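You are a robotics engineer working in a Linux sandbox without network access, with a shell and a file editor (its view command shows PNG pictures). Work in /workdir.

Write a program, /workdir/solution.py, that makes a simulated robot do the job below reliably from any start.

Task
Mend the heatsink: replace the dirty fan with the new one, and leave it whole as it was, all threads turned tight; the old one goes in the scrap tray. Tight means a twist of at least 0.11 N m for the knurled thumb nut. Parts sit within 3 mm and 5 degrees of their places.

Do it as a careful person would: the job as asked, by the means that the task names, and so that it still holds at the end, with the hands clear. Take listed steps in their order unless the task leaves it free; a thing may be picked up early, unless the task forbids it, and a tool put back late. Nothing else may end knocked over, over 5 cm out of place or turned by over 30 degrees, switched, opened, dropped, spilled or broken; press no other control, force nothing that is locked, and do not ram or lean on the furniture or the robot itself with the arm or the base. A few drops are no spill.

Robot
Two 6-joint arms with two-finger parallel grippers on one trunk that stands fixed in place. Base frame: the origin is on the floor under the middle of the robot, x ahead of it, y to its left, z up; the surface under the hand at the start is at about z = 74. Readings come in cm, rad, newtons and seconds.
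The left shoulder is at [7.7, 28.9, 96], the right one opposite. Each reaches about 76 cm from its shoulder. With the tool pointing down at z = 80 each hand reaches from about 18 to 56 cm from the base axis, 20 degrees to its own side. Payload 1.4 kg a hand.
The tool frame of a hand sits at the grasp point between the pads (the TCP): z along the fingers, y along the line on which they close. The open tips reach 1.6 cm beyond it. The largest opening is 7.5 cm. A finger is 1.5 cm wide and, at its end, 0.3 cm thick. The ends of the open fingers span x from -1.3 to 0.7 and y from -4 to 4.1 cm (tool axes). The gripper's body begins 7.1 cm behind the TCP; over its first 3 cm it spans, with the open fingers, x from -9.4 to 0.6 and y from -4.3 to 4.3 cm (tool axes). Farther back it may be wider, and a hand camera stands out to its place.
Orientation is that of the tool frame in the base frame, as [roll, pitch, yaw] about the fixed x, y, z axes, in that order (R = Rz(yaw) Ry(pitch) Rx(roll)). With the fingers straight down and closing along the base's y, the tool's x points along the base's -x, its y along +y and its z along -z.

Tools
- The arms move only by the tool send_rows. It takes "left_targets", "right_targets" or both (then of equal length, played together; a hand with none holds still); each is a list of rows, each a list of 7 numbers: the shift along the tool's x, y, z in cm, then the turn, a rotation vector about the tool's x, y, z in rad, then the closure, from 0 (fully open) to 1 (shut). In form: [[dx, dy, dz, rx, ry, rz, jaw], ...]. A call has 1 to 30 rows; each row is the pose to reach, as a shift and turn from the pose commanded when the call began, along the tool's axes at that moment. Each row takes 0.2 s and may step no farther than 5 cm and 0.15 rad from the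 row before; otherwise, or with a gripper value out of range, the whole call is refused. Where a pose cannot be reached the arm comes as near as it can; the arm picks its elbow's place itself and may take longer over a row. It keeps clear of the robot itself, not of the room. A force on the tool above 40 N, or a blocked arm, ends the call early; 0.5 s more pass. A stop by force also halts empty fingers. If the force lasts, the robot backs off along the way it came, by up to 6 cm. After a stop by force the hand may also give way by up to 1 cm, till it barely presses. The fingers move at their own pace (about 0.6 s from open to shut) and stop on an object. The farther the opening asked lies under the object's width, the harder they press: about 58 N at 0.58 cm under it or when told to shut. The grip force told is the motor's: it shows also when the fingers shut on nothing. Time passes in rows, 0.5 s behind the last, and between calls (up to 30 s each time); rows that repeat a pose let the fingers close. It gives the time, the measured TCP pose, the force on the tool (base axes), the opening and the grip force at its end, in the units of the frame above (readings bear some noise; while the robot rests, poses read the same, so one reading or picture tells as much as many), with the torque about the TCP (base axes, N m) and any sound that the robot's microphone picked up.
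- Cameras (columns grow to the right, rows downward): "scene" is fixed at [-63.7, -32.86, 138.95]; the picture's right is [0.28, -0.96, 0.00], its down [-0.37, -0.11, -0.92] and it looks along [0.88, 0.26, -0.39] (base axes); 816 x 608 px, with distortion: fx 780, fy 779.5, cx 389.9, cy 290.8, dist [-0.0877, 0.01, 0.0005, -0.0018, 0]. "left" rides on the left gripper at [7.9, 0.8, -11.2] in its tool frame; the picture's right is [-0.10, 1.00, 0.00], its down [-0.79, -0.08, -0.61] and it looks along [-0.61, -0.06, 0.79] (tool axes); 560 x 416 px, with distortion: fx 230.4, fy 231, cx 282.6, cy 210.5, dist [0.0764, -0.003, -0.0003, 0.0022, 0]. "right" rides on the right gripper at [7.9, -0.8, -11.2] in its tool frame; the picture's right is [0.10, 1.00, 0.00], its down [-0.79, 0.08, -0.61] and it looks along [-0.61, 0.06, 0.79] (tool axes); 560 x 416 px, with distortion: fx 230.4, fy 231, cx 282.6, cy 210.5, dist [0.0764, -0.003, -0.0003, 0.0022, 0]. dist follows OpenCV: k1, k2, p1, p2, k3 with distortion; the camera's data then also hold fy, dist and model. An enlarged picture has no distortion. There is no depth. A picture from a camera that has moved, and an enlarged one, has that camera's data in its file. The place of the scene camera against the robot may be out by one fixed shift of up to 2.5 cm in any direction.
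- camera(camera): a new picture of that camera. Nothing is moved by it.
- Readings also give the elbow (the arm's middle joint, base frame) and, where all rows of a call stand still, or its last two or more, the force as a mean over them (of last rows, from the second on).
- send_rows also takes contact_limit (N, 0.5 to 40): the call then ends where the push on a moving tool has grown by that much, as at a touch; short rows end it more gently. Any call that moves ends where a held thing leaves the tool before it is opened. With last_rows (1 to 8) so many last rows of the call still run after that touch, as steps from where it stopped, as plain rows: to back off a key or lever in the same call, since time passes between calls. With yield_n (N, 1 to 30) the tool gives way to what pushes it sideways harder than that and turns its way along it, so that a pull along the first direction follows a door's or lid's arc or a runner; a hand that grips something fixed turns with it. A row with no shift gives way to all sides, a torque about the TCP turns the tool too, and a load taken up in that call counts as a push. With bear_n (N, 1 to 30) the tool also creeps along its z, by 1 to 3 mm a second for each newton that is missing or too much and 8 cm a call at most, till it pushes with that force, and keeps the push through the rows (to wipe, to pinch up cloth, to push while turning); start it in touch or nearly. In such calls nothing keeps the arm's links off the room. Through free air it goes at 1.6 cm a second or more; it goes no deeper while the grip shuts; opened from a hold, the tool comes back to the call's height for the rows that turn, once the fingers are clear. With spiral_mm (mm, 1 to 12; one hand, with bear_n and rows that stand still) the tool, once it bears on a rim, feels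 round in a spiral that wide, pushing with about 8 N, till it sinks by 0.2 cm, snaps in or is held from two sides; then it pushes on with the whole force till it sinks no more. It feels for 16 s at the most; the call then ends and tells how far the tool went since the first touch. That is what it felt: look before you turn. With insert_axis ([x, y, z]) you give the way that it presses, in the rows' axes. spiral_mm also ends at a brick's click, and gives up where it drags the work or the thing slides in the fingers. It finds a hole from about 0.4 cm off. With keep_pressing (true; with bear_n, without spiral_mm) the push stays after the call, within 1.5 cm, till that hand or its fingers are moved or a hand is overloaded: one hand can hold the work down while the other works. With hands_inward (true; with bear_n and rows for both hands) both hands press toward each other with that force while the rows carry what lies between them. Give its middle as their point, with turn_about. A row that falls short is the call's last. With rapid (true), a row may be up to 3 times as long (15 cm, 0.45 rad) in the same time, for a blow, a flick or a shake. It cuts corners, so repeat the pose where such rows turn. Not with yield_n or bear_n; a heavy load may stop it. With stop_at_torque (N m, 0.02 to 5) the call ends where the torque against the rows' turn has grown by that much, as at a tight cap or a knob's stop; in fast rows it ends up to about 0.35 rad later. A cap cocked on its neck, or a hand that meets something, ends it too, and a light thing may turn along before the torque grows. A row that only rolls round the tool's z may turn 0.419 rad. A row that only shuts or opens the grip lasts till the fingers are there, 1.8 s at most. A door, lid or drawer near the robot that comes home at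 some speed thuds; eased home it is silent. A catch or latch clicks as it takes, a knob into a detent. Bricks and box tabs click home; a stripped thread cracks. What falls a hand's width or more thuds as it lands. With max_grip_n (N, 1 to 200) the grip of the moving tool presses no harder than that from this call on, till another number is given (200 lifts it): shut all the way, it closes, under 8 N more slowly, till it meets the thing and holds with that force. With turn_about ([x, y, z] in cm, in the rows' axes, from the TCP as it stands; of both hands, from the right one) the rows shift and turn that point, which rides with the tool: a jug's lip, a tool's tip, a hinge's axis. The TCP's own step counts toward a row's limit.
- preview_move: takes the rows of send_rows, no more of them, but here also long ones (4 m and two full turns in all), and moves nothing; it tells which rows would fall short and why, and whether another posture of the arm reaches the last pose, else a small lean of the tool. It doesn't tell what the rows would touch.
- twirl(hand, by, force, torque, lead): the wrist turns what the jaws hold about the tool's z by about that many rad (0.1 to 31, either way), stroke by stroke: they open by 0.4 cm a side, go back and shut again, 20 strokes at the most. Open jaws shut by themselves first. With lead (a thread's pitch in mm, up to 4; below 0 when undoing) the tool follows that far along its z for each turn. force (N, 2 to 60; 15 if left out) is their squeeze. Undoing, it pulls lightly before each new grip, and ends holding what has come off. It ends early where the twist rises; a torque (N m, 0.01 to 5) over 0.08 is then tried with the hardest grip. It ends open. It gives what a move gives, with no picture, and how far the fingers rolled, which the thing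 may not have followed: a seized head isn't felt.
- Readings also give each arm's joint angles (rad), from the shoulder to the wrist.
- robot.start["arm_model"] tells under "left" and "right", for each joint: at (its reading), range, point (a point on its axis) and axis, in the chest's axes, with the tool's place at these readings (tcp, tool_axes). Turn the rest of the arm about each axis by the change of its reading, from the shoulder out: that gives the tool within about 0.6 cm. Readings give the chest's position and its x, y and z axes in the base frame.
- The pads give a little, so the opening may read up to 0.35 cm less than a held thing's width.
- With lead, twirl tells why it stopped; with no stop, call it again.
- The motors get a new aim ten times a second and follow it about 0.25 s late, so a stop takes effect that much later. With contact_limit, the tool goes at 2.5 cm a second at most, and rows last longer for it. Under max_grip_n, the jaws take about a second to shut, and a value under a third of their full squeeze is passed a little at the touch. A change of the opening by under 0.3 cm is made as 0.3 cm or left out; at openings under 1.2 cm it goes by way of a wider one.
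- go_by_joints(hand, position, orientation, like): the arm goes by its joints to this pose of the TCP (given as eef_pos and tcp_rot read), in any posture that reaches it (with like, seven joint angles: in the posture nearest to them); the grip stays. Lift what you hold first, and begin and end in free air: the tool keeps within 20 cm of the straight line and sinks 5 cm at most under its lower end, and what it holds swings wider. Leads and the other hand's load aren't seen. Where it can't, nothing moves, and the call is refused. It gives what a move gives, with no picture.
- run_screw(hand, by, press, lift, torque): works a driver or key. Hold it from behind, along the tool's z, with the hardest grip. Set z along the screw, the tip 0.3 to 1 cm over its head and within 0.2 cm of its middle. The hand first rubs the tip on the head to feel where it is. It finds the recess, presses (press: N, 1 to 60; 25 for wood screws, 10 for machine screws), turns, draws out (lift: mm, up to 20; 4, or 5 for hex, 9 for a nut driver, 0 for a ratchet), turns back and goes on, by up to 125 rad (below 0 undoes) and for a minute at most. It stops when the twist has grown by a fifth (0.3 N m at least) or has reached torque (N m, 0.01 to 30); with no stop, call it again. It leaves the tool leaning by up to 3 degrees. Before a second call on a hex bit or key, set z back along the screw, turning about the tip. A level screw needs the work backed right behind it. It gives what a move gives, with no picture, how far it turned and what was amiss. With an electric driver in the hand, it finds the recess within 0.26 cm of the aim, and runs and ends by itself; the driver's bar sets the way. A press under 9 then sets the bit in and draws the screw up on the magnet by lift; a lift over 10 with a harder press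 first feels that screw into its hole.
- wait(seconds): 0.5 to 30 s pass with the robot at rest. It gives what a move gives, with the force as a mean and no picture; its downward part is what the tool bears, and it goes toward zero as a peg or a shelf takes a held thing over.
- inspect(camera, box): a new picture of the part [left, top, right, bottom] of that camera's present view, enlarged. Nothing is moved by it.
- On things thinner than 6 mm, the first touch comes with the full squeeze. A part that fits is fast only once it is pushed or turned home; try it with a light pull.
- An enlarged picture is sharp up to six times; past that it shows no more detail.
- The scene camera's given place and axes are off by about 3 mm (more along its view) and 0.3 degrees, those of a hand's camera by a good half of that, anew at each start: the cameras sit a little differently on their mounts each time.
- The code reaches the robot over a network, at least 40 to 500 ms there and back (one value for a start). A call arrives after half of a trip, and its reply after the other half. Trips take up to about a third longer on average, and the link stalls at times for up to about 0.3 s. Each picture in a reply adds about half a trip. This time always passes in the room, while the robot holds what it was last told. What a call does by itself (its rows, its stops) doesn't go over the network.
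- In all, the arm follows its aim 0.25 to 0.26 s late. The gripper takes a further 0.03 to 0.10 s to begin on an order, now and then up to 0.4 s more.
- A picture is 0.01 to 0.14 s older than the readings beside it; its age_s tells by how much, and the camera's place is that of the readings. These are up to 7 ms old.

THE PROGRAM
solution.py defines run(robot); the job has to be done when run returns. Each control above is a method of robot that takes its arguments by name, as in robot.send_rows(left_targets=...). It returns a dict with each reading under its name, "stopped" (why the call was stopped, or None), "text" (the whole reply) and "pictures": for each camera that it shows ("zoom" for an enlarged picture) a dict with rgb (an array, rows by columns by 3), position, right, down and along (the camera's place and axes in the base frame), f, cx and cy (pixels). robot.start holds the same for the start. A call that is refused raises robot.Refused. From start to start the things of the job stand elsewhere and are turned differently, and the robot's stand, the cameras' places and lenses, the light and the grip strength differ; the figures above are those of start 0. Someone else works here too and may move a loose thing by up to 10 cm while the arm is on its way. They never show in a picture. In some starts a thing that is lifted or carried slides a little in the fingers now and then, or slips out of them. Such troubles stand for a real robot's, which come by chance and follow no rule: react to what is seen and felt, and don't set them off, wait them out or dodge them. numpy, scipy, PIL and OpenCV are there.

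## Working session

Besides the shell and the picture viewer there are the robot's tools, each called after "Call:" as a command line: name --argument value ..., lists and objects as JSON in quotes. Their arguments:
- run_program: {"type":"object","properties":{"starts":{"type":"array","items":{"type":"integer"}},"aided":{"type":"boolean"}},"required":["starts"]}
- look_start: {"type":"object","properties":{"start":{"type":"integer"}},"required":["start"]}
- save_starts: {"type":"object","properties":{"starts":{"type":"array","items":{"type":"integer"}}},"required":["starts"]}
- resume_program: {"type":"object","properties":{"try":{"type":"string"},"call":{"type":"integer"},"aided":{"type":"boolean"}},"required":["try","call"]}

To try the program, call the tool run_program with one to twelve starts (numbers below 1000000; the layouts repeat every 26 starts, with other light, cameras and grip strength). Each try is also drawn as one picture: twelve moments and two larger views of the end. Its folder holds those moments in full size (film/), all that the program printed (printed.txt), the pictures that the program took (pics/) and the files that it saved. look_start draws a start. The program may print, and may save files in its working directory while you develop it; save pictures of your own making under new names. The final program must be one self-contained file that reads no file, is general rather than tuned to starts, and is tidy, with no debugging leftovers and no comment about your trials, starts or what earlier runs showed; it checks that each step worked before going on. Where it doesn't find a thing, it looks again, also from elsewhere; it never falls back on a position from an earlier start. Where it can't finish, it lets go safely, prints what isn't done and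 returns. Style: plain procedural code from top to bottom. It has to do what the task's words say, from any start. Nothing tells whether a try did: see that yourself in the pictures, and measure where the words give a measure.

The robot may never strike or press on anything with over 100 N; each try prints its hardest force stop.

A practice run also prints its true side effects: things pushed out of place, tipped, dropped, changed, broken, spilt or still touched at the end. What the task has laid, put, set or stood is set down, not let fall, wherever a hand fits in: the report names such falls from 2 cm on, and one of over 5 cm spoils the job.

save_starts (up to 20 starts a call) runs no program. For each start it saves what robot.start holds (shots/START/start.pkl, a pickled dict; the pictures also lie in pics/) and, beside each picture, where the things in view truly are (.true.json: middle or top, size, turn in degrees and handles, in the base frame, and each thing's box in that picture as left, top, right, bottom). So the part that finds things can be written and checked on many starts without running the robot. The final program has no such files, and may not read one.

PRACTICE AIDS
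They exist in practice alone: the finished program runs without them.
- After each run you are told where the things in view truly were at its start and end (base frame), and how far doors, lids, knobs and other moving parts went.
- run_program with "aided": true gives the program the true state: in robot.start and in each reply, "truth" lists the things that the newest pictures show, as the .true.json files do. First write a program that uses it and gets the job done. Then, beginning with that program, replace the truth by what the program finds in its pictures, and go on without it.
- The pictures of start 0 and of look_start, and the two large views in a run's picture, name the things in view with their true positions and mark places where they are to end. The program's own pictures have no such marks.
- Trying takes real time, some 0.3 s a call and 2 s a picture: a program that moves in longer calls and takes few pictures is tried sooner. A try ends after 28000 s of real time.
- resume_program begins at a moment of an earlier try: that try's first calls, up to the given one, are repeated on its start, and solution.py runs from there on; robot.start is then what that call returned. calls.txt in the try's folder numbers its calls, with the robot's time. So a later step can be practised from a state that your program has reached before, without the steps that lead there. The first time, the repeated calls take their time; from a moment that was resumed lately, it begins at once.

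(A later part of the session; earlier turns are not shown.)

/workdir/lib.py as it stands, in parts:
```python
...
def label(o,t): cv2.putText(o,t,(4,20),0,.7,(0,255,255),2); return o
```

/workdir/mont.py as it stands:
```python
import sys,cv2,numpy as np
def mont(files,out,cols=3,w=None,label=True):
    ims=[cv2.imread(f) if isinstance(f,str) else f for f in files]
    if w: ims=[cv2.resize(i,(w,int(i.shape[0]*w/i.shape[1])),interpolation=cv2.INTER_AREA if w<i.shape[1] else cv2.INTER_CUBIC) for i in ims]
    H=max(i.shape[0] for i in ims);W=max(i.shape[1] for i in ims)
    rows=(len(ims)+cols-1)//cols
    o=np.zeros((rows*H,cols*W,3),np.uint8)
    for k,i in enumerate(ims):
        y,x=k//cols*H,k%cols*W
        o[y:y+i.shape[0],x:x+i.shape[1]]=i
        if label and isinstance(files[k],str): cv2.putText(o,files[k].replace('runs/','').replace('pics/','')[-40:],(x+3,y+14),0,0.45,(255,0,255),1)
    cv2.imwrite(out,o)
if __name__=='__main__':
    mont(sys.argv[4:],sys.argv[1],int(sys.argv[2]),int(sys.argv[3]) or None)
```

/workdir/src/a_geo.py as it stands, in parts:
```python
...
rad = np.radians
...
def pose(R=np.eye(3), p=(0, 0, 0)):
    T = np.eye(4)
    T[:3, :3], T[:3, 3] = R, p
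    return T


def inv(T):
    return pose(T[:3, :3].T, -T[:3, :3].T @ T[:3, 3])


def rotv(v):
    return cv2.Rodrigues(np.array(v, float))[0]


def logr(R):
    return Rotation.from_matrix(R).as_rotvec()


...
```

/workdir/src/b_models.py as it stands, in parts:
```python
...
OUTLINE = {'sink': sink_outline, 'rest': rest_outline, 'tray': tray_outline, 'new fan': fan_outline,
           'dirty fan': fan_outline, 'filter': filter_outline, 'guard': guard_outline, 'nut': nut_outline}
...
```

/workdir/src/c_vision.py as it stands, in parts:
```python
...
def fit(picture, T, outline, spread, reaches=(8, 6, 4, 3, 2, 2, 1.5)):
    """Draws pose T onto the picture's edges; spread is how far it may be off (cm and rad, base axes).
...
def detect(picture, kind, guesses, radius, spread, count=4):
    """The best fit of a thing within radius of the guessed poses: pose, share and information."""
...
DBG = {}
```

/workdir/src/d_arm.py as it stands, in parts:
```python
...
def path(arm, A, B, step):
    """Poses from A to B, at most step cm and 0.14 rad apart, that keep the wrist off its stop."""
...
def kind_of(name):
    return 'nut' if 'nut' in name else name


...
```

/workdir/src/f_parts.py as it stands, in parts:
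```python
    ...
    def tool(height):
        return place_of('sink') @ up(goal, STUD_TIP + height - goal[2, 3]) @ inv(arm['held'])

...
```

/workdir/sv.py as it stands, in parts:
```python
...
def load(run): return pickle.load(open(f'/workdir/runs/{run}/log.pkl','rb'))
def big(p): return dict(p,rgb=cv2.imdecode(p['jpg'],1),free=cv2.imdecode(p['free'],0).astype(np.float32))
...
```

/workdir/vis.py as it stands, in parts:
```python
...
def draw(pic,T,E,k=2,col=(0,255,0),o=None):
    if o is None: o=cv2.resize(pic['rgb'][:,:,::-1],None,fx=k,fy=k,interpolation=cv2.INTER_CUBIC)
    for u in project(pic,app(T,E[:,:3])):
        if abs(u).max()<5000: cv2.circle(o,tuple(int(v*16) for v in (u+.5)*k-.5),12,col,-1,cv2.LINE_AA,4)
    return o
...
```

```bash
cd /workdir; cat src/g_nuts.py src/h_job.py src/z_dev.py; cat mk.sh rs.py
```

```text
# ---------------------------------------------------------------- the thumb nuts
# A nut is turned in strokes of the whole hand, which leans so that the wrist stays over the stud.
# A stroke runs from a swing (in degrees) to one side of the arm's bearing to as much on the other.

SWINGS = (100, 85, 70, 55, 40)
PITCH = 0.07
FREE_RISE = 0.42


def nut_seat(name, rise=0.0):
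    return pose(p=(*STUDS[name], SEAT['nut'] + rise))


def nut_grip(arm, name, rise, turn):
    point = app(place_of('sink') @ nut_seat(name, rise), (0, 0, GRASP['nut'][0]))
    return pinch(point, bearing(arm, point) + turn, NUT_TILT)


def nut_arm(name):
    """The arm that turns a nut on its stud most easily, ready for work, and its swing."""
    def cost(arm, span):
        return sum(effort(arm, nut_grip(arm, name, 0, a), 3.6, ('sink',), 3) for a in (-span, 0, span)) - span / 5

    use(min(((S[hand], span) for hand in HANDS for span in SWINGS), key=lambda item: cost(*item))[0])
    return min(((S[hand], span) for hand in HANDS for span in SWINGS if S[hand]['trained']), key=lambda item: cost(*item))


def swing(arm, name, rise, a, b):
    turns = np.linspace(a, b, int(abs(b - a) / 7.8) + 2)[1:]
    return [aim(arm, nut_grip(arm, name, rise, turn)) for turn in turns]


def nut_rise(arm, name, raw, guess):
    """How far the nut stands above its seat, from where the line of sight to it passes the stud."""
    seat = place_of('sink') @ nut_seat(name)
    seen = sight_of(arm, name, up(seat, guess), (0.3, 0.3, 0.05, 0.003, 0.003, 0.001), 0.6, raw)
    if seen is not None:
        eye, top = app(inv(seat), [S['picture']['camera'][:3, 3], app(seen, (0, 0, 1.5))])
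        ray = top - eye
        nearest = eye - ray * (eye[:2] @ ray[:2]) / (ray[:2] @ ray[:2])
        DBG['rise'] = nearest - [0, 0, 1.5]
        if norm(nearest[:2]) < 0.25 and -0.3 < nearest[2] - 1.5 < FREE_RISE + 0.3:
            return nearest[2] - 1.5
    S['things'][name]['sure'] = False
    raise RuntimeError('the %s does not show on its stud' % name)


def reach_nut(arm, name, rise, turn):
    """Lowers the open fingers round the nut on its stud; gives how far it stands above its seat."""
    send(arm, [aim(arm, nut_grip(arm, name, rise + z, turn)) for z in (1.0, 0.6, 0.3, 0.1, 0.1)])
    rise = nut_rise(arm, name, see_sink(arm), rise)
    remember(name, place_of('sink') @ nut_seat(name, rise), mounted=True)
    settle(arm, nut_grip(arm, name, rise, turn), 0.13)
    return rise


def grip_nut(arm, name, force):
    jaws(arm, 0, force)
    if not holds(arm, name):
        raise RuntimeError('the fingers did not close on the %s' % name)


def swing_back(arm, name, rise, a, b):
    jaws(arm, GRASP['nut'][1])
    send(arm, [aim(arm, nut_grip(arm, name, rise + z, a)) for z in (0.7, 1.4)] + swing(arm, name, rise + 1.4, a, b))


def come_to_nut(name, side):
    """Brings a hand over a nut on its stud, swung to one side; gives the arm, its swing and the nut's rise."""
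    arm, span = nut_arm(name)
    travel(arm, nut_grip(arm, name, 2.8, side * span), GRASP['nut'][1])
    return arm, span, nut_rise(arm, name, see_sink(arm), S['things'][name]['pose'][2, 3] - SEAT['nut'])


def height_over_sink(arm):
    sight = sink_in(arm, snap_sink(arm))
    return app(inv(sight[0]) @ where(arm), (0, 0, 0))[2] if sight else np.nan


def unscrew(name):
    """Turns a nut off its stud and keeps it in the hand."""
    arm, span, rise = come_to_nut(name, -1)
    for stroke in range(2000 // span):
        rise = reach_nut(arm, name, rise, -span)
        DBG['stroke'](rise)
        held = inv(where(arm)) @ place_of(name)
        grip_nut(arm, name, 30 if stroke > 0 and rise > 0.07 else 200)
        send(arm, swing(arm, name, rise - 0.25, -span, span))
        rise += PITCH * span / 180
        if rise > FREE_RISE - 0.1:
            low = height_over_sink(arm)
            move(arm, nut_grip(arm, name, rise + 0.9, span), 0.2)
            gain = height_over_sink(arm) - low
            DBG['lift'](gain)
            if gain > 0.35:
                break
            move(arm, nut_grip(arm, name, rise - 0.2, span), 0.3)
        swing_back(arm, name, rise, span, -span)
    else:
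        raise RuntimeError('the %s does not come off' % name)
    held[1, 3] = 0
    arm.update(load=name, held=held)
    move(arm, nut_grip(arm, name, 2.0, span), 0.3)
    remember(name, where(arm) @ held)
    see_sink(arm)


def take_off_nut(name):
    find('sink')
    find(name)
    if S['things'][name]['mounted']:
        unscrew(name)
    stand_nut(name)


def start_nut(name):
    """Sets a nut on its stud and gives it a first stroke under a light push."""
    def facing_to(turn):
        """The nut on its seat, turned so that the hand stands turn degrees from the arm's bearing."""
        tool = place_of('sink') @ nut_seat(name) @ inv(arm['held'])
        return nut_seat(name) @ spin(bearing(arm, tool[:3, 3]) + turn - heading(arm, tool))

    def reached(turn):
        return effort(arm, place_of('sink') @ facing_to(turn) @ inv(arm['held']), 3.6, ('sink',), 2) < 30

    arm, _ = fetch(name, 'sink', [(0, nut_seat(name) @ spin(a)) for a in range(0, 360, 45)])
    first = next((a for a in range(80, -41, -15) if reached(a)), 0)
    last = next((a for a in range(first, -100, -15) if not reached(a - 15)), -100)
    goal = facing_to(first)
    thread_on(arm, goal, 0.65, 0.11)
    pivot = place_of('sink') @ up(goal, FREE_RISE - 0.5)
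    stroke = [aim(arm, pivot @ spin(-a) @ inv(arm['held'])) for a in np.linspace(0, first - last, 25)]
    send(arm, stroke[1:])
    part = load_on_sink(arm)
    DBG['peck'](part, goal)
    if part[2, 3] > STUD_TIP - 0.11 or norm(diff(part, goal)[:2]) > 0.5:
        send(arm, stroke[::-1])
        raise RuntimeError('the %s has not taken the thread' % name)
    let_go(arm, place_of('sink') @ nut_seat(name, FREE_RISE - PITCH / 2), mounted=True)


def run_down(arm, name, span, rise):
    """Turns a nut down to its seat with a grip that slips before it strains the thread; None if it will not go."""
    heights, step = [], PITCH * span / 180
    while len(heights) < 3 or heights[-3] - heights[-1] > 1.4 * step or heights[-1] > 0.14:
        if len(heights) > 6 and heights[-7] - heights[-1] < step:
            return None
        rise = reach_nut(arm, name, rise, span)
        heights.append(rise)
        grip_nut(arm, name, 15)
        send(arm, swing(arm, name, rise - (0.5 if rise > 0.3 else 0.1), span, -span))
        DBG['stroke'](rise)
        swing_back(arm, name, rise, -span, span)
    return rise


def twist_at_rest(arm):
    call('wait', seconds=0.7)
    return arm['twist']


def tighten(name):
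    """Runs a nut down, then turns it in small steps until the wrist feels nearly twice the twist asked for."""
    arm, span, rise = come_to_nut(name, 1)
    rise = run_down(arm, name, span, rise)
    if rise is None:
        unscrew(name)
        raise RuntimeError('the %s does not run down' % name)
    for _ in range(500 // span):
        rise = reach_nut(arm, name, rise, span)
        send(arm, swing(arm, name, rise, span, span - 15))
        idle, twists = twist_at_rest(arm), []
        grip_nut(arm, name, 200)
        for turn in range(span - 15, 7 - span, -8):
            send(arm, swing(arm, name, rise, turn, turn - 8))
            twists.append(twist_at_rest(arm) - idle)
            if sum(twist > 0.2 for twist in twists) > 1 or len(twists) > 3 and min(twists[-4:]) > 0.15:
                DBG['twist'](idle, twists)
                jaws(arm, GRASP['nut'][1])
                return lift(arm)
        DBG['twist'](idle, twists)
        swing_back(arm, name, rise, turn - 8, span)
    raise RuntimeError('the %s does not come tight' % name)


def put_on_nut(name):
    find('sink')
    find(name)
    if lies(place_of(name)):
        stand_nut(name)
    if not S['things'][name]['mounted']:
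        start_nut(name)
    tighten(name)


# ---------------------------------------------------------------- the job

def recover():
    """After a mishap: notes a load that has gone, opens empty hands and lifts the hands a little."""
    call('wait', seconds=0.5)
    for arm in (S[hand] for hand in HANDS):
        name = arm['load']
        if name and not holds(arm, name):
            remember(name, where(arm) @ arm['held'])
            S['things'][name]['sure'], arm['load'] = False, None
        if not arm['load'] and arm['width'] == 0:
            jaws(arm, min(7.5, arm['opening'] + 2))
        if where(arm)[2, 3] < TABLE + 15:
            lift(arm)


def attempt(step, *arguments):
    S['left']['barred'], S['right']['barred'] = [], []
    for tries in range(10):
        try:
            if tries:
                recover()
            return step(*arguments)
        except RuntimeError as trouble:
            if tries == 9 or 'nowhere' in str(trouble) and tries > 1:
                raise
            DBG['mishap']()
            print('Trying again:', trouble)


def note_stack():
    for name in ('dirty fan', 'filter', 'guard', *STUDS):
        S['things'][name] = dict(pose=pose(p=(*STUDS.get(name, (0, 0)), SEAT[kind_of(name)])), mounted=True, sure=True)
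    survey(['sink', 'rest', 'tray', 'new fan'])


def withdraw(arm):
    """Sets down whatever the hand still holds and takes the hand out of the way."""
    try:
        attempt(recover)
        if arm['load']:
            attempt(lay, arm['load'], None, free_places(arm['load']))
        attempt(park, arm)
    except (RuntimeError, S['robot'].Refused) as trouble:
        print('The %s hand could not withdraw: %s.' % (arm['name'], trouble))


def run(robot):
    setup(robot)
    square = (0, 90, 180, 270)
    steps = [('find the things', note_stack),
             ('take off the first nut', take_off_nut, 'first nut'),
             ('take off the second nut', take_off_nut, 'second nut'),
             ('lay the guard aside', lay, 'guard', 'rest', [(0, pose(rz(a), (0, 4, 1.0))) for a in square]),
             ('lay the filter aside', lay, 'filter', 'rest', [(0, pose(rz(a), (0, -4, 1.2))) for a in square]),
             ('scrap the dirty fan', lay, 'dirty fan', 'tray', [(0, pose(rz(a), (0, 0, 0.4))) for a in square]),
             ('mount the new fan', mount, 'new fan'),
             ('mount the filter', mount, 'filter'),
             ('mount the guard', mount, 'guard'),
             ('tighten the first nut', put_on_nut, 'first nut'),
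             ('tighten the second nut', put_on_nut, 'second nut')]
    del steps[:DBG.get('skip', 0)]
    try:
        while steps:
            DBG['step'](steps[0][0])
            attempt(*steps[0][1:])
            steps.pop(0)
    except (RuntimeError, robot.Refused) as trouble:
        print('Giving up: %s. Not done: %s.' % (trouble, ', '.join(step[0] for step in steps)))
    for hand in HANDS:
        withdraw(S[hand])


# dev hooks
import pickle,traceback,time
np.set_printoptions(precision=2,suppress=True,linewidth=200)
LOG=[]; NOTES=[]; T0=time.time()
def say(*a): NOTES.append(f"[{len(LOG)}] "+' '.join(f'{x:.2f}' if isinstance(x,float) else str(x) for x in a))
_call=call
def call(control,**kw):
    r=_call(control,**kw); LOG.append(dict(name=control,kw=kw,r={k:v for k,v in r.items() if k not in ('pictures','text')},cmd={h:S[h]['command'] for h in HANDS})); return r
def _small(p): return dict({k:v for k,v in p.items() if k not in('rgb','free')},jpg=cv2.imencode('.jpg',p['rgb'],[1,96])[1],free=cv2.imencode('.png',np.uint8(p['free']))[1])
_sight_of=sight_of
def sight_of(arm,name,expected,*a,**k):
    r=_sight_of(arm,name,expected,*a,**k); p,T,sh=DBG['sight']
    LOG[-1].setdefault('sights',[]).append(dict(pic=_small(p),name=name,T=T,share=sh,expected=expected,tool=where(arm)))
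    if r is None or not ('nut' in name and S['things'][name]['mounted']): say('  sight',name,'held' if arm['load']==name else '',float(sh),diff(T,expected)*[10,10,10,57,57,57])
    return r
_sink_in=sink_in
def sink_in(arm,raw,*a):
    r=_sink_in(arm,raw,*a)
    if r is None or DBG['sink']<.85: say('  sink share',DBG['sink'],DBG['stack'])
    LOG[-1].setdefault('sights',[]).append(dict(pic=_small(develop(arm,raw)),name='sink',T=r[0] if r else place_of('sink'),share=DBG['sink'],stack=DBG.get('stack'),E=stack_outline(app(inv(place_of('sink')),(where(arm)@arm['mount'])[:3,3])).astype(np.float16)))
    return r
_learn=learn
def learn(arm,*a):
    _learn(arm,*a); m,s=DBG['learn']
    if s>15 or not arm['trained']: say('  learn',arm['name'],m*[10,10,10,57,57,57],float(s))
_choose=choose
def choose(name,base,goals):
    try: return _choose(name,base,goals)
    finally:
        p=DBG['plan']
        if len(p)>1:
            T=on_base(base,p[3])@p[2]; say('  plan',name,float(p[0]),p[1]['name'],'tilt',int(180-lean_of(p[2])),'turn',int(heading(p[1],T)-bearing(p[1],T[:3,3])),'goal',p[3][:3,3],int(yaw_of(p[3])))
DBG['mishap']=lambda: say('MISHAP',traceback.format_exc().strip().split('\n')[-1][14:150],'@',' '.join(f.name for f in traceback.extract_tb(__import__('sys').exc_info()[2])[1:]))
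def _hunt(name,p,T,sh):
    say('  hunt',name,float(sh),T[:3,3],int(lean_of(T))); LOG[-1].setdefault('sights',[]).append(dict(pic=_small(p),name=name,T=T,share=sh))
DBG['hunt']=_hunt
def _step(t):
    S['nstep']=S.get('nstep',0)+1
    say('STEP',t,int(time.time()-T0),LOG[-1]['r'].get('clock') if LOG else 0)
    pickle.dump({k:v for k,v in S.items() if k not in('robot','picture')},open('ck%d.pkl'%len(LOG),'wb'))
DBG['step']=_step
DBG['peck']=lambda part,goal: say('  peck',(part[:3,3]-[*goal[:2,3],STUD_TIP])*10,diff(part,goal)[3:]*57,'hover',DBG['hover'][:3]*10)
DBG['stroke']=lambda rise: say('  stroke',DBG['rise']*10,DBG['sight'][2],min(S['left']['twist'],S['right']['twist']),max(S['left']['twist'],S['right']['twist']))
DBG['grasp']=lambda d: say('  grasp',d[:3]*10)
DBG['label']=lambda s: say('  label',np.array(s))
DBG['lift']=lambda g: say('  lift',float(g))
DBG['twist']=lambda i,t: say('  twist',float(i),np.array(t))
_setup=setup
def setup(robot):
    if 'RESUME' not in globals(): return _setup(robot)
    import base64,zlib
    S.update(pickle.loads(zlib.decompress(base64.b64decode(RESUME[0]))),robot=robot); LOG.extend({'r':{}} for _ in range(RESUME[1])); DBG['skip']=S['nstep']-1; S['nstep']-=1
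_run=run
def run(robot):
    t0=time.time()
    try: _run(robot)
    except Exception as e: say('CRASH',traceback.format_exc()[-900:]); print('CRASH',repr(e))
    finally:
        say('END',time.time()-t0,time.process_time())
        open('notes.txt','w').write('\n'.join(NOTES)+'\n'); pickle.dump(dict(start=robot.start,log=LOG),open('log.pkl','wb'))
cat src/[a-h]_*.py src/z_dev.py > solution.py; python3 -c "import solution"
# python3 rs.py RUN call : builds solution.py that resumes at that checkpoint
import sys,pickle,zlib,base64,os,numpy as np
os.system('sh mk.sh'); S=pickle.load(open(f'runs/{sys.argv[1]}/ck{sys.argv[2]}.pkl','rb'))
for h in ('left','right'): S[h]['lens']=dict(S[h]['lens'],rgb=np.zeros_like(S[h]['lens']['rgb']))
open('solution.py','a').write('RESUME=(%r,%s)\n'%(base64.b64encode(zlib.compress(pickle.dumps(S))).decode(),sys.argv[2]))
```

```bash
cd /workdir; cat ed.py notes.py sv.py lib.py calls.py; ls runs | tail -20; sed -n '/mount the new fan/,$p' runs/038_start319/notes.txt | head -90
```

```text
def sub(f,a,b):
    f='/workdir/src/'+[n for n in __import__('os').listdir('/workdir/src') if n.startswith(f)][0]
    s=open(f).read(); assert s.count(a)==1,(f,a,s.count(a)); open(f,'w').write(s.replace(a,b))
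# python3 nt.py RUNPREFIX [pattern] : short notes
import sys,glob,re
for d in sorted(glob.glob('runs/'+sys.argv[1]+'*')):
    print('==',d)
    for l in open(d+'/notes.txt'):
        if re.search(sys.argv[2] if len(sys.argv)>2 else 'STEP|MISHAP|CRASH|Error|END|lift|peck|twist|sight|plan',l): print(re.sub(r' +',' ',l.rstrip())[:170])
# python3 sv.py RUN cols call[:k] ...   draws the logged sights
from lib import *
def load(run): return pickle.load(open(f'/workdir/runs/{run}/log.pkl','rb'))
def big(p): return dict(p,rgb=cv2.imdecode(p['jpg'],1),free=cv2.imdecode(p['free'],0).astype(np.float32))
if __name__=='__main__':
    ims=[]
    for a in sys.argv[2:]:
        if '_' in a: L=load(a)['log']; run=a; continue
        for s in L[int(a)-1].get('sights',[]):
            p=big(s['pic']); f=OUTLINE[kind_of(s['name'])] if 'E' not in s else (lambda eye:s['E'].astype(float)); fit(p,s['T'],f,[1e-4]*6,(1.5,))
            o=draw(p,s['T'],f,inl=DBG.get('inl'),k=1); o[p['free']<.5]//=2; ims.append(label(o,f"{run[:3]} {a} {s['name']} {s['share']:.2f}"))
    mont(ims,'m1.png',int(sys.argv[1]))
import pickle,glob,sys
for f in sorted(glob.glob('/workdir/src/[a-h]_*.py')): exec(compile(open(f).read(),f,'exec'))
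np.set_printoptions(precision=2,suppress=True,linewidth=200)
from mont import mont
def draw(pic,T,outline,o=None,k=1.5,inl=None):
    if o is None:
        im=pic['rgb'][:,:,::-1]; im=(255*(im/255.)**.7).astype(np.uint8)
        o=cv2.resize(im,None,fx=k,fy=k,interpolation=cv2.INTER_CUBIC)
    uv=visible(pic,T,outline)[1]
    for i,u in enumerate(uv):
        col=(0,255,0) if inl is None or len(inl)!=len(uv) or inl[i] else (255,0,255)
        cv2.circle(o,tuple(int(v*16) for v in (u+.5)*k-.5),16,col,-1,cv2.LINE_AA,4)
    return o
def label(o,t): cv2.putText(o,t,(4,20),0,.7,(0,255,255),2); return o
from sv import *
L=load(sys.argv[1])['log']
for i in range(int(sys.argv[2]),int(sys.argv[3])+1):
    l=L[i-1]; r=l['r']; kw=l['kw']
    h='left' if 'left_targets' in kw or kw.get('hand')=='left' else 'right' if 'right_targets' in kw or kw.get('hand')=='right' else None
    if h: print(i,l['name'],h,len(kw.get(h+'_targets',[])),'pos',r[h+'_eef_pos'],'cmd',l['cmd'][h][:3,3],'j',np.array(r[h+'_joint angles']),'o',r[h+'_opening'],'F',r[h+'_wrist_force'],r['stopped'] or '',[(k[:22],v) for k,v in r.items() if 'reach' in k or 'sound' in k] or '')
    else: print(i,l['name'],kw)
031_start126
031_start201
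031_start202
031_start205
032_start115
033_start115
034_start104
035_start120
036_start120
037_start120
038_start312
038_start313
038_start314
038_start315
038_start316
038_start317
038_start318
038_start319
038_start320
038_start321
[307] STEP mount the new fan 712 None
[311]   sight new fan  0.90 [-0.3  -1.13  1.2  -0.21  0.2   0.09]
[311]   label [0.92 0.1  0.36 0.09]
[311]   plan new fan 3.59 right tilt 21 turn -87 goal [0.  0.  5.8] 0
[316]   sight new fan  0.79 [-0.45  0.87  0.28  0.09 -0.07  0.1 ]
[318]   sight new fan  0.79 [ 0.08 -0.08  0.11  0.02  0.03  0.01]
[322]   grasp [-1.17  0.66 -0.92]
[327]   sight new fan held 0.44 [ 0.53  3.97 -2.11  6.27 -5.07  7.91]
[333]   sight new fan held 0.43 [ 0.52  3.48 -2.55  5.74 -5.41  7.84]
[333]   peck [ 1.48 -4.85 -2.97] [-0.7  -0.76 -0.5 ] hover [0.48 0.18 0.76]
[336]   sight new fan held 0.46 [ 0.69  3.8  -2.53  6.03 -5.49  7.81]
[345]   sight new fan held 0.43 [ 0.68  3.76 -3.02  5.94 -5.29  7.94]
[345]   peck [ 1.2  -3.58 -0.2 ] [-0.44 -0.86 -0.2 ] hover [ 1.26 -2.46 -0.77]
[348]   sight new fan held 0.44 [ 0.64  3.88 -2.42  6.08 -5.06  8.04]
[348]   peck [ 1.85 -4.55 -2.48] [-0.61 -1.33 -0.36] hover [ 1.26 -2.46 -0.77]
[351]   sight new fan held 0.41 [ 0.94  3.1  -2.41  6.11 -4.69 -3.04]
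[360]   sight new fan held 0.43 [ 0.31  4.   -2.    6.59 -4.24 -2.22]
[360]   peck [ 0.74 -3.39  0.47] [-0.47 -0.52 -0.32] hover [ 1.02 -1.59 -0.55]
[363]   sight new fan held 0.46 [ 0.41  3.44 -2.48  5.91 -5.15  7.97]
[363]   peck [ 1.76 -3.63 -0.48] [-0.69 -1.1  -0.49] hover [ 1.02 -1.59 -0.55]
[366]   sight new fan held 0.42 [ 1.66  4.27 -2.37  6.7  -8.27  7.52]
[375]   sight new fan held 0.45 [ 0.79  3.97 -2.17  5.86 -5.51  7.8 ]
[375]   peck [ 1.57 -3.92 -1.01] [-0.49 -0.62 -0.11] hover [ 1.59 -0.71  0.24]
[378]   sight new fan held 0.44 [ 0.68  4.76 -1.53  6.09 -5.35  7.91]
[387]   sight new fan held 0.45 [ 0.37  3.78 -2.21  6.13 -5.28  7.9 ]
[387]   peck [ 1.52 -3.45  0.3 ] [-0.41 -0.64 -0.09] hover [ 1.04 -1.58 -0.43]
[390]   sight new fan held 0.45 [ 0.63  3.81 -2.83  5.8  -5.29  7.82]
[390]   peck [ 1.96 -4.08 -0.97] [-0.58 -1.09 -0.33] hover [ 1.04 -1.58 -0.43]
[391] MISHAP the new fan does not go onto the studs @ mount thread_on
[393]   plan new fan 0.58 right tilt 21 turn -87 goal [0.  0.  5.8] 0
[396]   sight new fan held 0.43 [ 0.46  4.14 -1.97  5.8  -5.6   7.86]
[405]   sight new fan held 0.44 [ 0.58  3.89 -1.89  6.11 -4.98  7.95]
[405]   peck [ 0.9  -3.75 -1.14] [-0.5  -0.61 -0.42] hover [ 1.58 -1.27 -0.72]
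[408]   sight new fan held 0.46 [ 0.53  3.35 -2.42  5.76 -5.15  7.9 ]
[408]   peck [ 2.09 -4.07 -1.8 ] [-0.69 -0.96 -0.36] hover [ 1.58 -1.27 -0.72]
[411]   sight new fan held 0.44 [ 0.64  3.99 -2.31  6.23 -5.03  7.9 ]
[420]   sight new fan held 0.46 [ 0.97  3.77 -1.69  6.18 -5.28  7.83]
[420]   peck [ 0.43 -3.07 -0.03] [-0.31 -0.27 -0.26] hover [ 1.09 -1.79 -0.84]
[423]   sight new fan held 0.44 [ 0.68  3.99 -2.34  6.04 -5.18  7.82]
[423]   peck [ 1.09 -3.66 -0.44] [-0.47 -0.7  -0.31] hover [ 1.09 -1.79 -0.84]
[426]   sight new fan held 0.44 [ 1.83  4.26 -1.62  6.54 -8.04  7.48]
[426]   peck [ 1.14 -3.64 -0.68] [-0.56 -0.63 -0.67] hover [ 1.09 -1.79 -0.84]
[429]   sight new fan held 0.45 [ 0.49  3.7  -2.54  5.74 -5.2   7.93]
[429]   peck [ 2.03 -3.95 -0.25] [-1.25 -0.91 -0.03] hover [ 1.09 -1.79 -0.84]
[432]   sight new fan held 0.43 [ 0.85  4.29 -1.96  5.79 -5.77  7.75]
[434]   learn right [-0.12  1.7  -0.02 -0.02 -0.08  0.21] 26.12
[441]   sight new fan held 0.42 [ 0.84  3.83 -2.49  5.63 -5.7   7.7 ]
[441]   peck [ 1.61 -3.39  0.13] [-0.42 -0.67 -0.29] hover [ 2.05 -1.85 -0.31]
[444]   sight new fan held 0.44 [ 1.98  4.23 -1.58  6.88 -8.13  7.59]
[444]   peck [ 2.67 -3.94 -1.59] [-0.58 -1.27 -0.53] hover [ 2.05 -1.85 -0.31]
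[447]   sight new fan held 0.45 [ 0.65  3.74 -2.43  6.   -5.1   7.85]
[452]   sight new fan held 0.49 [  2.76  -4.87   0.27 -18.05 -11.87   0.76]
[452]   peck [ 1.77 -4.22 -1.54] [-0.6  -0.82 -0.42] hover [0.6  0.08 0.96]
[455]   sight new fan held 0.45 [ 0.91  3.53 -2.46  5.72 -5.37  7.78]
[457]   learn right [ 1.34 -0.12 -0.19 -0.07  0.05 -0.08] 15.03
[464]   sight new fan held 0.43 [ 1.69  4.36 -1.78  7.   -7.81  7.56]
[464]   peck [ 3.22 -4.09 -0.71] [-0.34 -0.69  0.3 ] hover [ 1.19 -0.67 -0.07]
[465] MISHAP the new fan does not go onto the studs @ mount thread_on
[467]   plan new fan 0.58 right tilt 21 turn -87 goal [0.  0.  5.8] 0
[470]   sight new fan held 0.42 [ 0.44  3.74 -2.38  6.2  -4.95  7.89]
[479]   sight new fan held 0.43 [ 0.05  3.76 -2.26  6.64 -4.2  -2.12]
[479]   peck [ 3.06 -5.06 -2.99] [-0.29 -0.86 -0.37] hover [ 1.4  -0.54  0.31]
[482]   sight new fan held 0.45 [ 0.67  3.82 -2.39  5.88 -5.33  7.79]
[491]   sight new fan held 0.44 [ 1.47  4.32 -1.51  6.77 -7.76  7.61]
[491]   peck [ 1.05 -3.87 -0.23] [-0.64 -0.61 -0.2 ] hover [ 1.26 -1.1  -1.  ]
[494]   sight new fan held 0.45 [-0.51  5.86 -2.25  7.   -8.07  7.78]
[496]   learn right [-1.84  1.4  -0.68 -0.03  0.07  0.34] 62.64
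[503]   sight new fan held 0.44 [ 0.6   3.79 -1.78  6.11 -5.18  7.89]
[503]   peck [ 1.38 -3.62 -0.87] [-0.45 -0.85 -0.33] hover [ 2.62 -1.7  -0.03]
[506]   sight new fan held 0.44 [ 0.83  3.63 -2.3   5.68 -5.52  7.72]
[506]   peck [ 1.55 -4.18 -2.14] [-0.4  -0.78 -0.34] hover [ 2.62 -1.7  -0.03]
[509]   sight new fan held 0.43 [ 0.55  3.79 -2.47  5.96 -5.41  7.75]
[518]   sight new fan held 0.43 [ 1.26  3.93 -1.3   6.95 -7.85  7.58]
[518]   peck [ 2.38 -3.32  0.21] [-0.39 -0.54  0.03] hover [ 1.78 -1.04  0.03]
[521]   sight new fan held 0.44 [ 1.96  4.51 -1.03  7.24 -8.1   7.6 ]
[530]   sight new fan held 0.44 [ 0.7   3.67 -2.27  5.75 -5.43  7.78]
[530]   peck [ 0.38 -2.43  1.76] [-0.27 -0.44 -0.31] hover [ 1.24 -1.38 -0.07]
[533]   sight new fan held 0.45 [ 0.66  3.81 -2.26  6.03 -5.13  7.8 ]
[533]   peck [ 0.72 -2.62  1.4 ] [-0.29 -0.44 -0.23] hover [ 1.24 -1.38 -0.07]
[536]   sight new fan held 0.46 [ 0.86  3.45 -2.22  5.6  -5.66  7.74]
[536]   peck [ 0.89 -2.48  1.08] [-0.36 -0.55 -0.52] hover [ 1.24 -1.38 -0.07]
[539]   sight new fan held 0.43 [ 0.03  3.56 -2.52  5.84 -5.05  7.83]
[539]   peck [ 1.15 -2.8   1.27] [-0.44 -0.7  -0.41] hover [ 1.24 -1.38 -0.07]
[542]   sight new fan held 0.44 [ 0.78  3.76 -2.32  6.31 -6.5   7.67]
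[542]   peck [ 1.18 -2.87  1.17] [-0.75 -0.88 -0.16] hover [ 1.24 -1.38 -0.07]
[543] MISHAP the new fan does not go onto the studs @ mount thread_on
[545]   plan new fan 0.58 right tilt 21 turn -87 goal [0.  0.  5.8] 0
[548]   sight new fan held 0.44 [ 0.6   3.39 -2.31  5.89 -5.25  7.83]
[557]   sight new fan held 0.43 [ 0.69  3.78 -2.36  5.74 -5.39  7.75]
[557]   peck [ 1.37 -3.71 -0.98] [-0.09 -0.46 -0.52] hover [ 2.33 -1.25 -0.  ]
```

```bash
cd /workdir; cat > t17.py <<'E'
from sv import *
import glob,os,re
for d in sorted(glob.glob('runs/0[23]*')):
    if not os.path.exists(d+'/notes.txt'): continue
    out=[]
    for l in open(d+'/notes.txt'):
        m=re.match(r'\[(\d+)\]\s+sight (.*) held ([\d.]+) \[(.*)\]',l)
        if m:
            v=np.array(m[4].split(),float)
            out.append((int(m[1]),m[2],float(m[3]),v))
    by={}
    for c,n,s,v in out: by.setdefault(n,[]).append((c,s,v))
    print(d[5:],' | '.join(f"{n[:5]} {np.median([s for _,s,_ in L]):.2f}"+(' *%d'%max(L,key=lambda t:abs(t[2]).max())[0] if max(abs(v).max() for _,_,v in L)>3 else '') for n,L in by.items()))
E
python3 t17.py; python3 sv.py 2 038_start319 327 333
```

```text
020_start1 
020_start3 
021_start1 
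021_start3 
022_start1 first 0.40 *123
022_start3 first 0.41 *138
023_start1 first 0.54 | secon 0.63
023_start10 first 0.68 | secon 0.64
023_start20 first 0.62 | secon 0.61
023_start3 first 0.56 | secon 0.50
024_start1 guard 0.79
025_start1 guard 0.78
026_start1 guard 0.82 | filte 0.66 | dirty 0.94 | new f 0.79 *315 | first 0.77 | secon 0.64
027_start104 first 0.70 | secon 0.65 | guard 0.74 | filte 0.75 | dirty 0.94
027_start106 first 0.62 | secon 0.64 *240 | guard 0.81 | filte 0.75 | dirty 0.91 | new f 0.77
027_start108 
027_start110 first 0.68 | secon 0.60 | guard 0.71 | filte 0.64 | dirty 0.95 | new f 0.74
027_start115 first 0.63 | secon 0.68 | guard 0.65 *315 | filte 0.74
027_start119 first 0.63 | secon 0.40
027_start120 first 0.65 | secon 0.60 | guard 0.80 | filte 0.76 | dirty 0.95
027_start122 first 0.58
027_start126 first 0.53 | secon 0.67 | guard 0.79 | filte 0.65 | dirty 0.92
027_start129 first 0.60 | secon 0.66 | guard 0.66 | filte 0.75 | dirty 0.92
029_start104 first 0.67 | secon 0.65 | guard 0.75 | filte 0.71 | dirty 0.94
029_start106 first 0.53
029_start108 first 0.66 | secon 0.59 | guard 0.81 | filte 0.70 | dirty 0.92 | new f 0.89
029_start110 first 0.74 | secon 0.64 | guard 0.70 | filte 0.67 | dirty 0.92 | new f 0.78
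029_start115 first 0.52 *128 | secon 0.67 | guard 0.73 | filte 0.79
029_start119 first 0.69 | secon 0.70 | guard 0.77 | filte 0.67
029_start120 first 0.75 | secon 0.65 | guard 0.81 | filte 0.73 | dirty 0.92 | new f 0.85
029_start122 first 0.57 | secon 0.67 | guard 0.82 | filte 0.70 | dirty 0.83 | new f 0.88
029_start126 first 0.66 *128 | secon 0.57 | guard 0.80 | filte 0.75 | dirty 0.88
029_start129 first 0.50 | secon 0.56 | guard 0.72 | filte 0.58
031_start104 first 0.61 | secon 0.69 | guard 0.75 | filte 0.73 | dirty 0.92
031_start106 first 0.69
031_start108 first 0.59 | secon 0.57 | guard 0.81 | filte 0.65 | dirty 0.93 | new f 0.84
031_start115 first 0.60 | secon 0.65 | guard 0.81 | filte 0.67 | dirty 0.89 | new f 0.83
031_start119 first 0.69 | secon 0.61 | guard 0.85 | filte 0.67 | dirty 0.86 | new f 0.82
031_start120 first 0.71 | secon 0.68 | guard 0.80 | filte 0.73 | dirty 0.91 | new f 0.85
031_start126 first 0.79 *128 | secon 0.61 | guard 0.83 | filte 0.64 | dirty 0.87 | new f 0.41 *396
031_start201 first 0.63 | secon 0.61 | guard 0.82 | filte 0.70 | dirty 0.89 | new f 0.83 *397
031_start202 first 0.70 | secon 0.61 | guard 0.83 | filte 0.69 | dirty 0.94 | new f 0.83
031_start205 first 0.62 | secon 0.68 | guard 0.79 | filte 0.66 | dirty 0.87 | new f 0.82
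032_start115 
033_start115 
034_start104 new f 0.85 | filte 0.70 | guard 0.81 | first 0.76 | secon 0.61
035_start120 
036_start120 secon 0.64
037_start120 secon 0.69
038_start312 first 0.73 | secon 0.67 | guard 0.79 | filte 0.71 | dirty 0.94 | new f 0.84
038_start313 first 0.66 | secon 0.67 | guard 0.77 | filte 0.63 | dirty 0.90 | new f 0.76 *352
038_start314 first 0.70 | secon 0.60 | guard 0.85 | filte 0.58 | dirty 0.91 | new f 0.87
038_start315 first 0.71 | secon 0.59 | guard 0.78 | filte 0.71 | dirty 0.94 | new f 0.85
038_start316 first 0.76 | secon 0.60 | guard 0.81 | filte 0.69 | dirty 0.91 | new f 0.80
038_start317 first 0.62 *137 | secon 0.55 | guard 0.78 | filte 0.64 | dirty 0.94 | new f 0.75 *376
038_start318 first 0.71 | secon 0.68 | guard 0.70 | filte 0.65 | dirty 0.92
038_start319 first 0.59 | secon 0.51 | guard 0.74 | filte 0.71 | dirty 0.91 | new f 0.44 *452
038_start320 first 0.74 | secon 0.67 | guard 0.81 | filte 0.74 | dirty 0.92 | new f 0.85
038_start321 first 0.63 | secon 0.59 | guard 0.80 | filte 0.70 | dirty 0.87 | new f 0.81
```

View /workdir/m1.png

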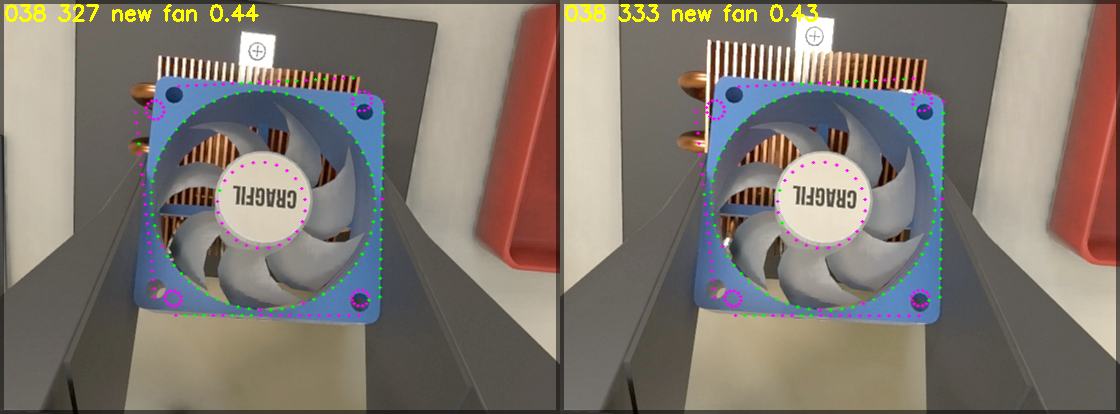

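```bash
cd /workdir; cat > t18.py <<'E'
from sv import *
import time
cases=[('038_start319',327),('038_start319',333),('031_start126',396),('031_start201',397),('038_start313',352),('038_start317',376),('026_start1',315),('027_start115',315)]
ims=[]
for run,c in cases:
    L=load(run)['log']
    for s in L[c-1]['sights']:
        if 'expected' not in s: continue
        p=big(s['pic']); kind=kind_of(s['name']); tool=s['tool']; held=inv(tool)@s['expected']
        t=time.time()
        slack=(0.3,0.3,0.3,0.1,0.1,0.1)
        res=[]
        for pitch in (0,-10,10,-20,20,-30,30):
          for dz in (0,0.6):
            G=tool@pose(rotv([0,rad(pitch),0]),(0,0,dz))@held
            T,sh,_=detect(p,kind,[G],1.5,slack,1)
            res.append((sh,pitch,dz,T))
        res.sort(key=lambda r:-r[0])
        T=res[0][3]; d=inv(tool)@T@inv(held)
        print(run,c,'old',round(s['share'],2),[(round(a,2),b,z) for a,b,z,_ in res[:7]],'shift',(inv(tool)@T)[:3,3]-held[:3,3],'rot',logr(d[:3,:3])*57,round(time.time()-t,1))
        fit(p,T,OUTLINE[kind],[1e-4]*6,(1.5,))
        ims.append(label(draw(p,T,OUTLINE[kind],inl=DBG['inl'],k=1),f'{run} {c}'))
mont(ims,'m1.png',4)
E
python3 t18.py
```

```text
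038_start319 327 old 0.44 [(0.82, -20, 0.6), (0.82, -20, 0), (0.82, -30, 0), (0.82, -30, 0.6), (0.81, -10, 0.6), (0.52, -10, 0), (0.42, 0, 0)] shift [-0.6   0.04 -0.25] rot [  0.18 -26.07  -0.19] 0.5
038_start319 333 old 0.43 [(0.8, -10, 0.6), (0.8, -20, 0), (0.8, -30, 0), (0.79, -20, 0.6), (0.79, -30, 0.6), (0.52, -10, 0), (0.42, 10, 0)] shift [-0.63 -0.   -0.22] rot [  0.27 -26.13  -0.16] 0.4
031_start126 396 old 0.86 [(0.37, 30, 0.6), (0.32, -10, 0.6), (0.28, -10, 0), (0.27, 10, 0.6), (0.26, -20, 0.6), (0.26, -20, 0), (0.23, -30, 0)] shift [ 2.1  -0.2  -0.72] rot [-7.89 29.01 -5.26] 0.4
031_start201 397 old 0.83 [(0.83, 0, 0.6), (0.81, 0, 0), (0.29, -20, 0.6), (0.29, -10, 0.6), (0.29, -30, 0.6), (0.28, 30, 0), (0.26, 10, 0)] shift [-0.07  0.03  0.48] rot [ 0.04 -0.58 -0.04] 0.4
038_start313 352 old 0.78 [(0.78, 0, 0), (0.78, 0, 0.6), (0.78, -10, 0.6), (0.78, 10, 0), (0.42, -20, 0.6), (0.37, -10, 0), (0.28, -30, 0.6)] shift [-0.37  0.1   0.4 ] rot [-0.25 -3.23  0.06] 0.4
038_start317 376 old 0.79 [(0.79, -10, 0.6), (0.79, 0, 0.6), (0.78, 0, 0), (0.34, -10, 0), (0.33, 10, 0), (0.27, -30, 0), (0.25, 30, 0.6)] shift [ 0.05 -0.03  0.43] rot [ 0.06 -2.31 -0.5 ] 0.4
026_start1 315 old 0.79 [(0.8, 10, 0), (0.8, 0, 0), (0.8, 0, 0.6), (0.8, -10, 0.6), (0.5, -20, 0.6), (0.48, -10, 0), (0.37, -30, 0)] shift [-0.11 -0.13  0.32] rot [-0.32 -4.26  0.07] 0.4
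027_start115 315 old 0.65 [(0.66, 0, 0), (0.63, 0, 0.6), (0.51, -10, 0.6), (0.48, -10, 0), (0.38, 10, 0), (0.3, 10, 0.6), (0.3, -30, 0)] shift [-0.08 -0.01 -0.31] rot [-0.22  0.17 -0.11] 0.5
```

```bash
cd /workdir; python3 calls.py 038_start319 318 328; sed -n '/mount the new fan/,$p' runs/031_start126/notes.txt | head -24; python3 sv.py 3 038_start319 318 324 326 031_start126 396; ls runs/038_start319/pics | sed -n '100,140p' | tr '\n' ' '
```

```text
318 inspect {'camera': 'right', 'box': [188, 86, 405, 292]}
319 send_rows right 4 pos [19.32, -11.42, 76.35] cmd [ 19.21 -11.33  76.95] j [0.56 0.5  0.   2.33 0.5  1.25 0.97] o 7.5 F [-1.0, 0.2, 0.1]  
320 send_rows right 2 pos [19.23, -11.31, 76.35] cmd [ 19.21 -11.33  76.35] j [0.57 0.5  0.   2.33 0.5  1.25 0.98] o 7.5 F [0.1, 0.2, -0.3]  
321 send_rows right 1 pos [19.23, -11.31, 76.34] cmd [ 19.1  -11.24  76.35] j [0.57 0.5  0.   2.33 0.5  1.25 0.98] o 7.5 F [0.3, -1.4, 0.8]  
322 send_rows right 1 pos [19.11, -11.28, 76.26] cmd [ 19.1  -11.24  76.35] j [0.57 0.51 0.   2.34 0.49 1.25 0.98] o 5.95 F [0.5, -1.5, -0.1]  
323 send_rows right 11 pos [19.14, -11.4, 78.53] cmd [ 19.1  -11.24  76.35] j [0.56 0.43 0.   2.33 0.59 1.25 0.97] o 5.95 F [0.1, 0.7, -0.8]  
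324 send_rows right 11 pos [19.34, -11.6, 89.13] cmd [ 19.24 -11.36  78.89] j [0.56 0.15 0.   2.15 1.05 1.26 0.96] o 5.95 F [2.3, 0.5, -2.5]  
325 send_rows right 20 pos [37.85, -0.81, 87.41] cmd [ 19.2  -11.54  89.76] j [0.51 0.79 0.   1.25 1.18 1.21 1.25] o 5.95 F [-0.8, -0.1, 0.7]  
326 inspect {'camera': 'right', 'box': [192, 86, 379, 248]}
327 inspect {'camera': 'right', 'box': [201, 110, 387, 288]}
328 send_rows right 5 pos [37.95, -0.78, 86.67] cmd [37.86 -0.77 87.39] j [0.51 0.79 0.   1.28 1.15 1.21 1.25] o 5.95 F [3.2, 0.2, 0.8]  
[308] STEP mount the new fan 672 None
[308]   plan new fan 3.58 left tilt 16 turn -102 goal [0.  0.  5.8] 0
[312]   sight new fan  0.91 [-2.52 -3.09  3.65 -0.86  0.26 -0.08]
[312]   plan new fan 1.35 left tilt 16 turn 77 goal [0.  0.  5.8] 0
[315]   sight new fan  0.90 [ 0.08  0.01  0.14 -0.02 -0.03  0.  ]
[316] MISHAP left hand out of reach, approached as far as the arm can @ mount fetch move send
[318]   plan new fan 2.36 left tilt 30 turn 77 goal [0.  0.  5.8] 0
[322]   sight new fan  0.91 [ 0.63  0.21 -0.49  0.12 -0.17 -0.02]
[324]   sight new fan  0.90 [ 1.51  0.52  0.16 -0.05 -0.12  0.27]
[328]   grasp [-0.35  1.17  1.24]
[333]   sight new fan held 0.41 [-0.49 -1.48  2.48  0.07 -1.74 -2.99]
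[342]   sight new fan held 0.46 [-0.1  -1.29  1.86 -0.12 -1.11 -1.62]
[342]   peck [ 1.88 -0.91 -0.81] [-0.16 -0.13  0.28] hover [ 0.29  0.3  -0.51]
[345]   sight new fan held 0.38 [-0.97 -1.78  2.37  0.61 -1.49 -1.27]
[345]   peck [ 0.1  -0.3  -0.85] [-0.58 -0.29  0.23] hover [ 0.29  0.3  -0.51]
[348]   sight new fan held 0.40 [-1.03 -1.9   2.47  0.57 -1.49 -1.43]
[348]   peck [ 2.66 -0.94 -0.86] [-0.44 -0.29  0.24] hover [ 0.29  0.3  -0.51]
[351]   sight new fan held 0.35 [-0.05 -0.75  1.67  1.26 -1.73 -0.8 ]
[351]   peck [ 1.33 -0.61 -0.84] [-0.79 -0.56 -0.14] hover [ 0.29  0.3  -0.51]
[354]   sight new fan held 0.36 [-1.46 -1.77  2.29  1.11 -1.47  0.46]
[354]   peck [ 1.79 -0.44 -0.66] [-0.5  -0.6  -0.12] hover [ 0.29  0.3  -0.51]
[357]   sight new fan held 0.40 [-1.34 -2.09  2.61  0.38 -1.38 -0.88]
[363]   sight new fan held 0.40 [-0.27 -1.25  2.06  0.64 -1.27 -0.61]
[363]   peck [ 0.49 -0.11 -0.67] [-0.25 -0.16 -0.16] hover [-0.44  0.4   0.95]
1061_zoom.png 1062_zoom.json 1062_zoom.png 1064_zoom.json 1064_zoom.png 1065_zoom.json 1065_zoom.png 1067_zoom.json 1067_zoom.png 1068_zoom.json 1068_zoom.png 106_zoom.json 106_zoom.png 1070_zoom.json 1070_zoom.png 1074_zoom.json 1074_zoom.png 1075_zoom.json 1075_zoom.png 1077_zoom.json 1077_zoom.png 1078_zoom.json 1078_zoom.png 1080_zoom.json 1080_zoom.png 1086_zoom.json 1086_zoom.png 1087_zoom.json 1087_zoom.png 1092_zoom.json 1092_zoom.png 1093_zoom.json 1093_zoom.png 1095_zoom.json 1095_zoom.png 1101_zoom.json 1101_zoom.png 1102_zoom.json 1102_zoom.png 1104_zoom.json 1104_zoom.png 
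```

View /workdir/m1.png

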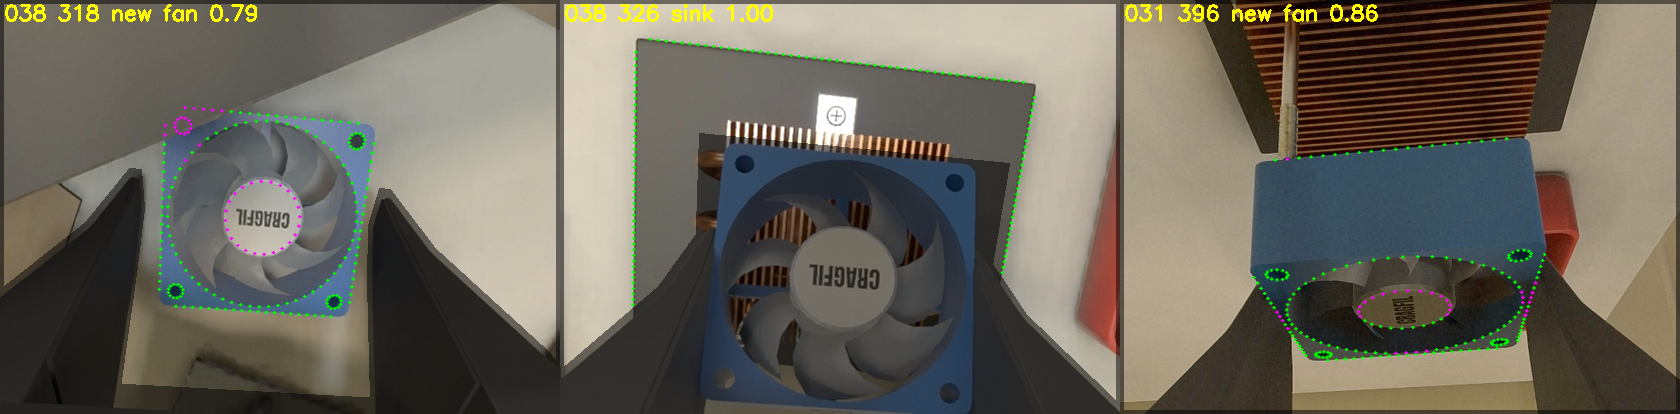

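```bash
cd /workdir; sed -n '/mount the new fan/,$p' runs/038_start318/notes.txt | head -24; ls runs/038_start318 runs/038_start318/film; python3 - <<'E'
import cv2,glob,numpy as np
from mont import mont
a=cv2.imread('runs/038_start318/'+[f for f in __import__('os').listdir('runs/038_start318') if f.endswith('.png')][0]) if any(f.endswith('.png') for f in __import__('os').listdir('runs/038_start318')) else None
print(None if a is None else a.shape)
E
```

```text
[357] STEP mount the new fan 786 None
[361]   sight new fan  0.88 [-0.35 -0.06  2.03 -0.14  0.32 -0.29]
[361]   label [0.94 0.09 0.4  0.1 ]
[361]   plan new fan 1.96 right tilt 0 turn -85 goal [0.  0.  5.8] 0
[366]   sight new fan  0.00 [0. 0. 0. 0. 0. 0.]
[366] MISHAP the new fan is not where it was @ mount fetch locate
[374]   hunt new fan 0.60 [ 17.12 -10.    74.07] 1
[375] MISHAP left hand out of reach, approached as far as the arm can @ mount read_hub look_at travel go send
[382] MISHAP right hand out of reach, approached as far as the arm can @ mount read_hub look_at travel go send
[390]   sight new fan  0.75 [-0.42  0.6   2.67  0.75  0.75 -0.51]
[390]   label [0.92 0.09 0.43 0.11]
[390] MISHAP no arm can take the new fan there @ mount fetch choose choose
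[392] MISHAP no arm can take the new fan there @ mount fetch choose choose
[394] MISHAP no arm can take the new fan there @ mount fetch choose choose
[395] MISHAP no arm can take the new fan there @ mount fetch choose choose
[396] MISHAP no arm can take the new fan there @ mount fetch choose choose
[397] MISHAP no arm can take the new fan there @ mount fetch choose choose
[403] END 877.37 43.31
runs/038_start318:
calls.txt
ck0.pkl
ck138.pkl
ck20.pkl
ck250.pkl
ck274.pkl
ck298.pkl
ck357.pkl
film
film.png
log.pkl
notes.txt
pics
printed.txt
solution.py

runs/038_start318/film:
00_0s.png
01_29s.png
02_75s.png
03_101s.png
04_132s.png
05_186s.png
06_236s.png
07_335s.png
08_418s.png
09_525s.png
10_727s.png
11_791s.png
(1000, 1280, 3)
```

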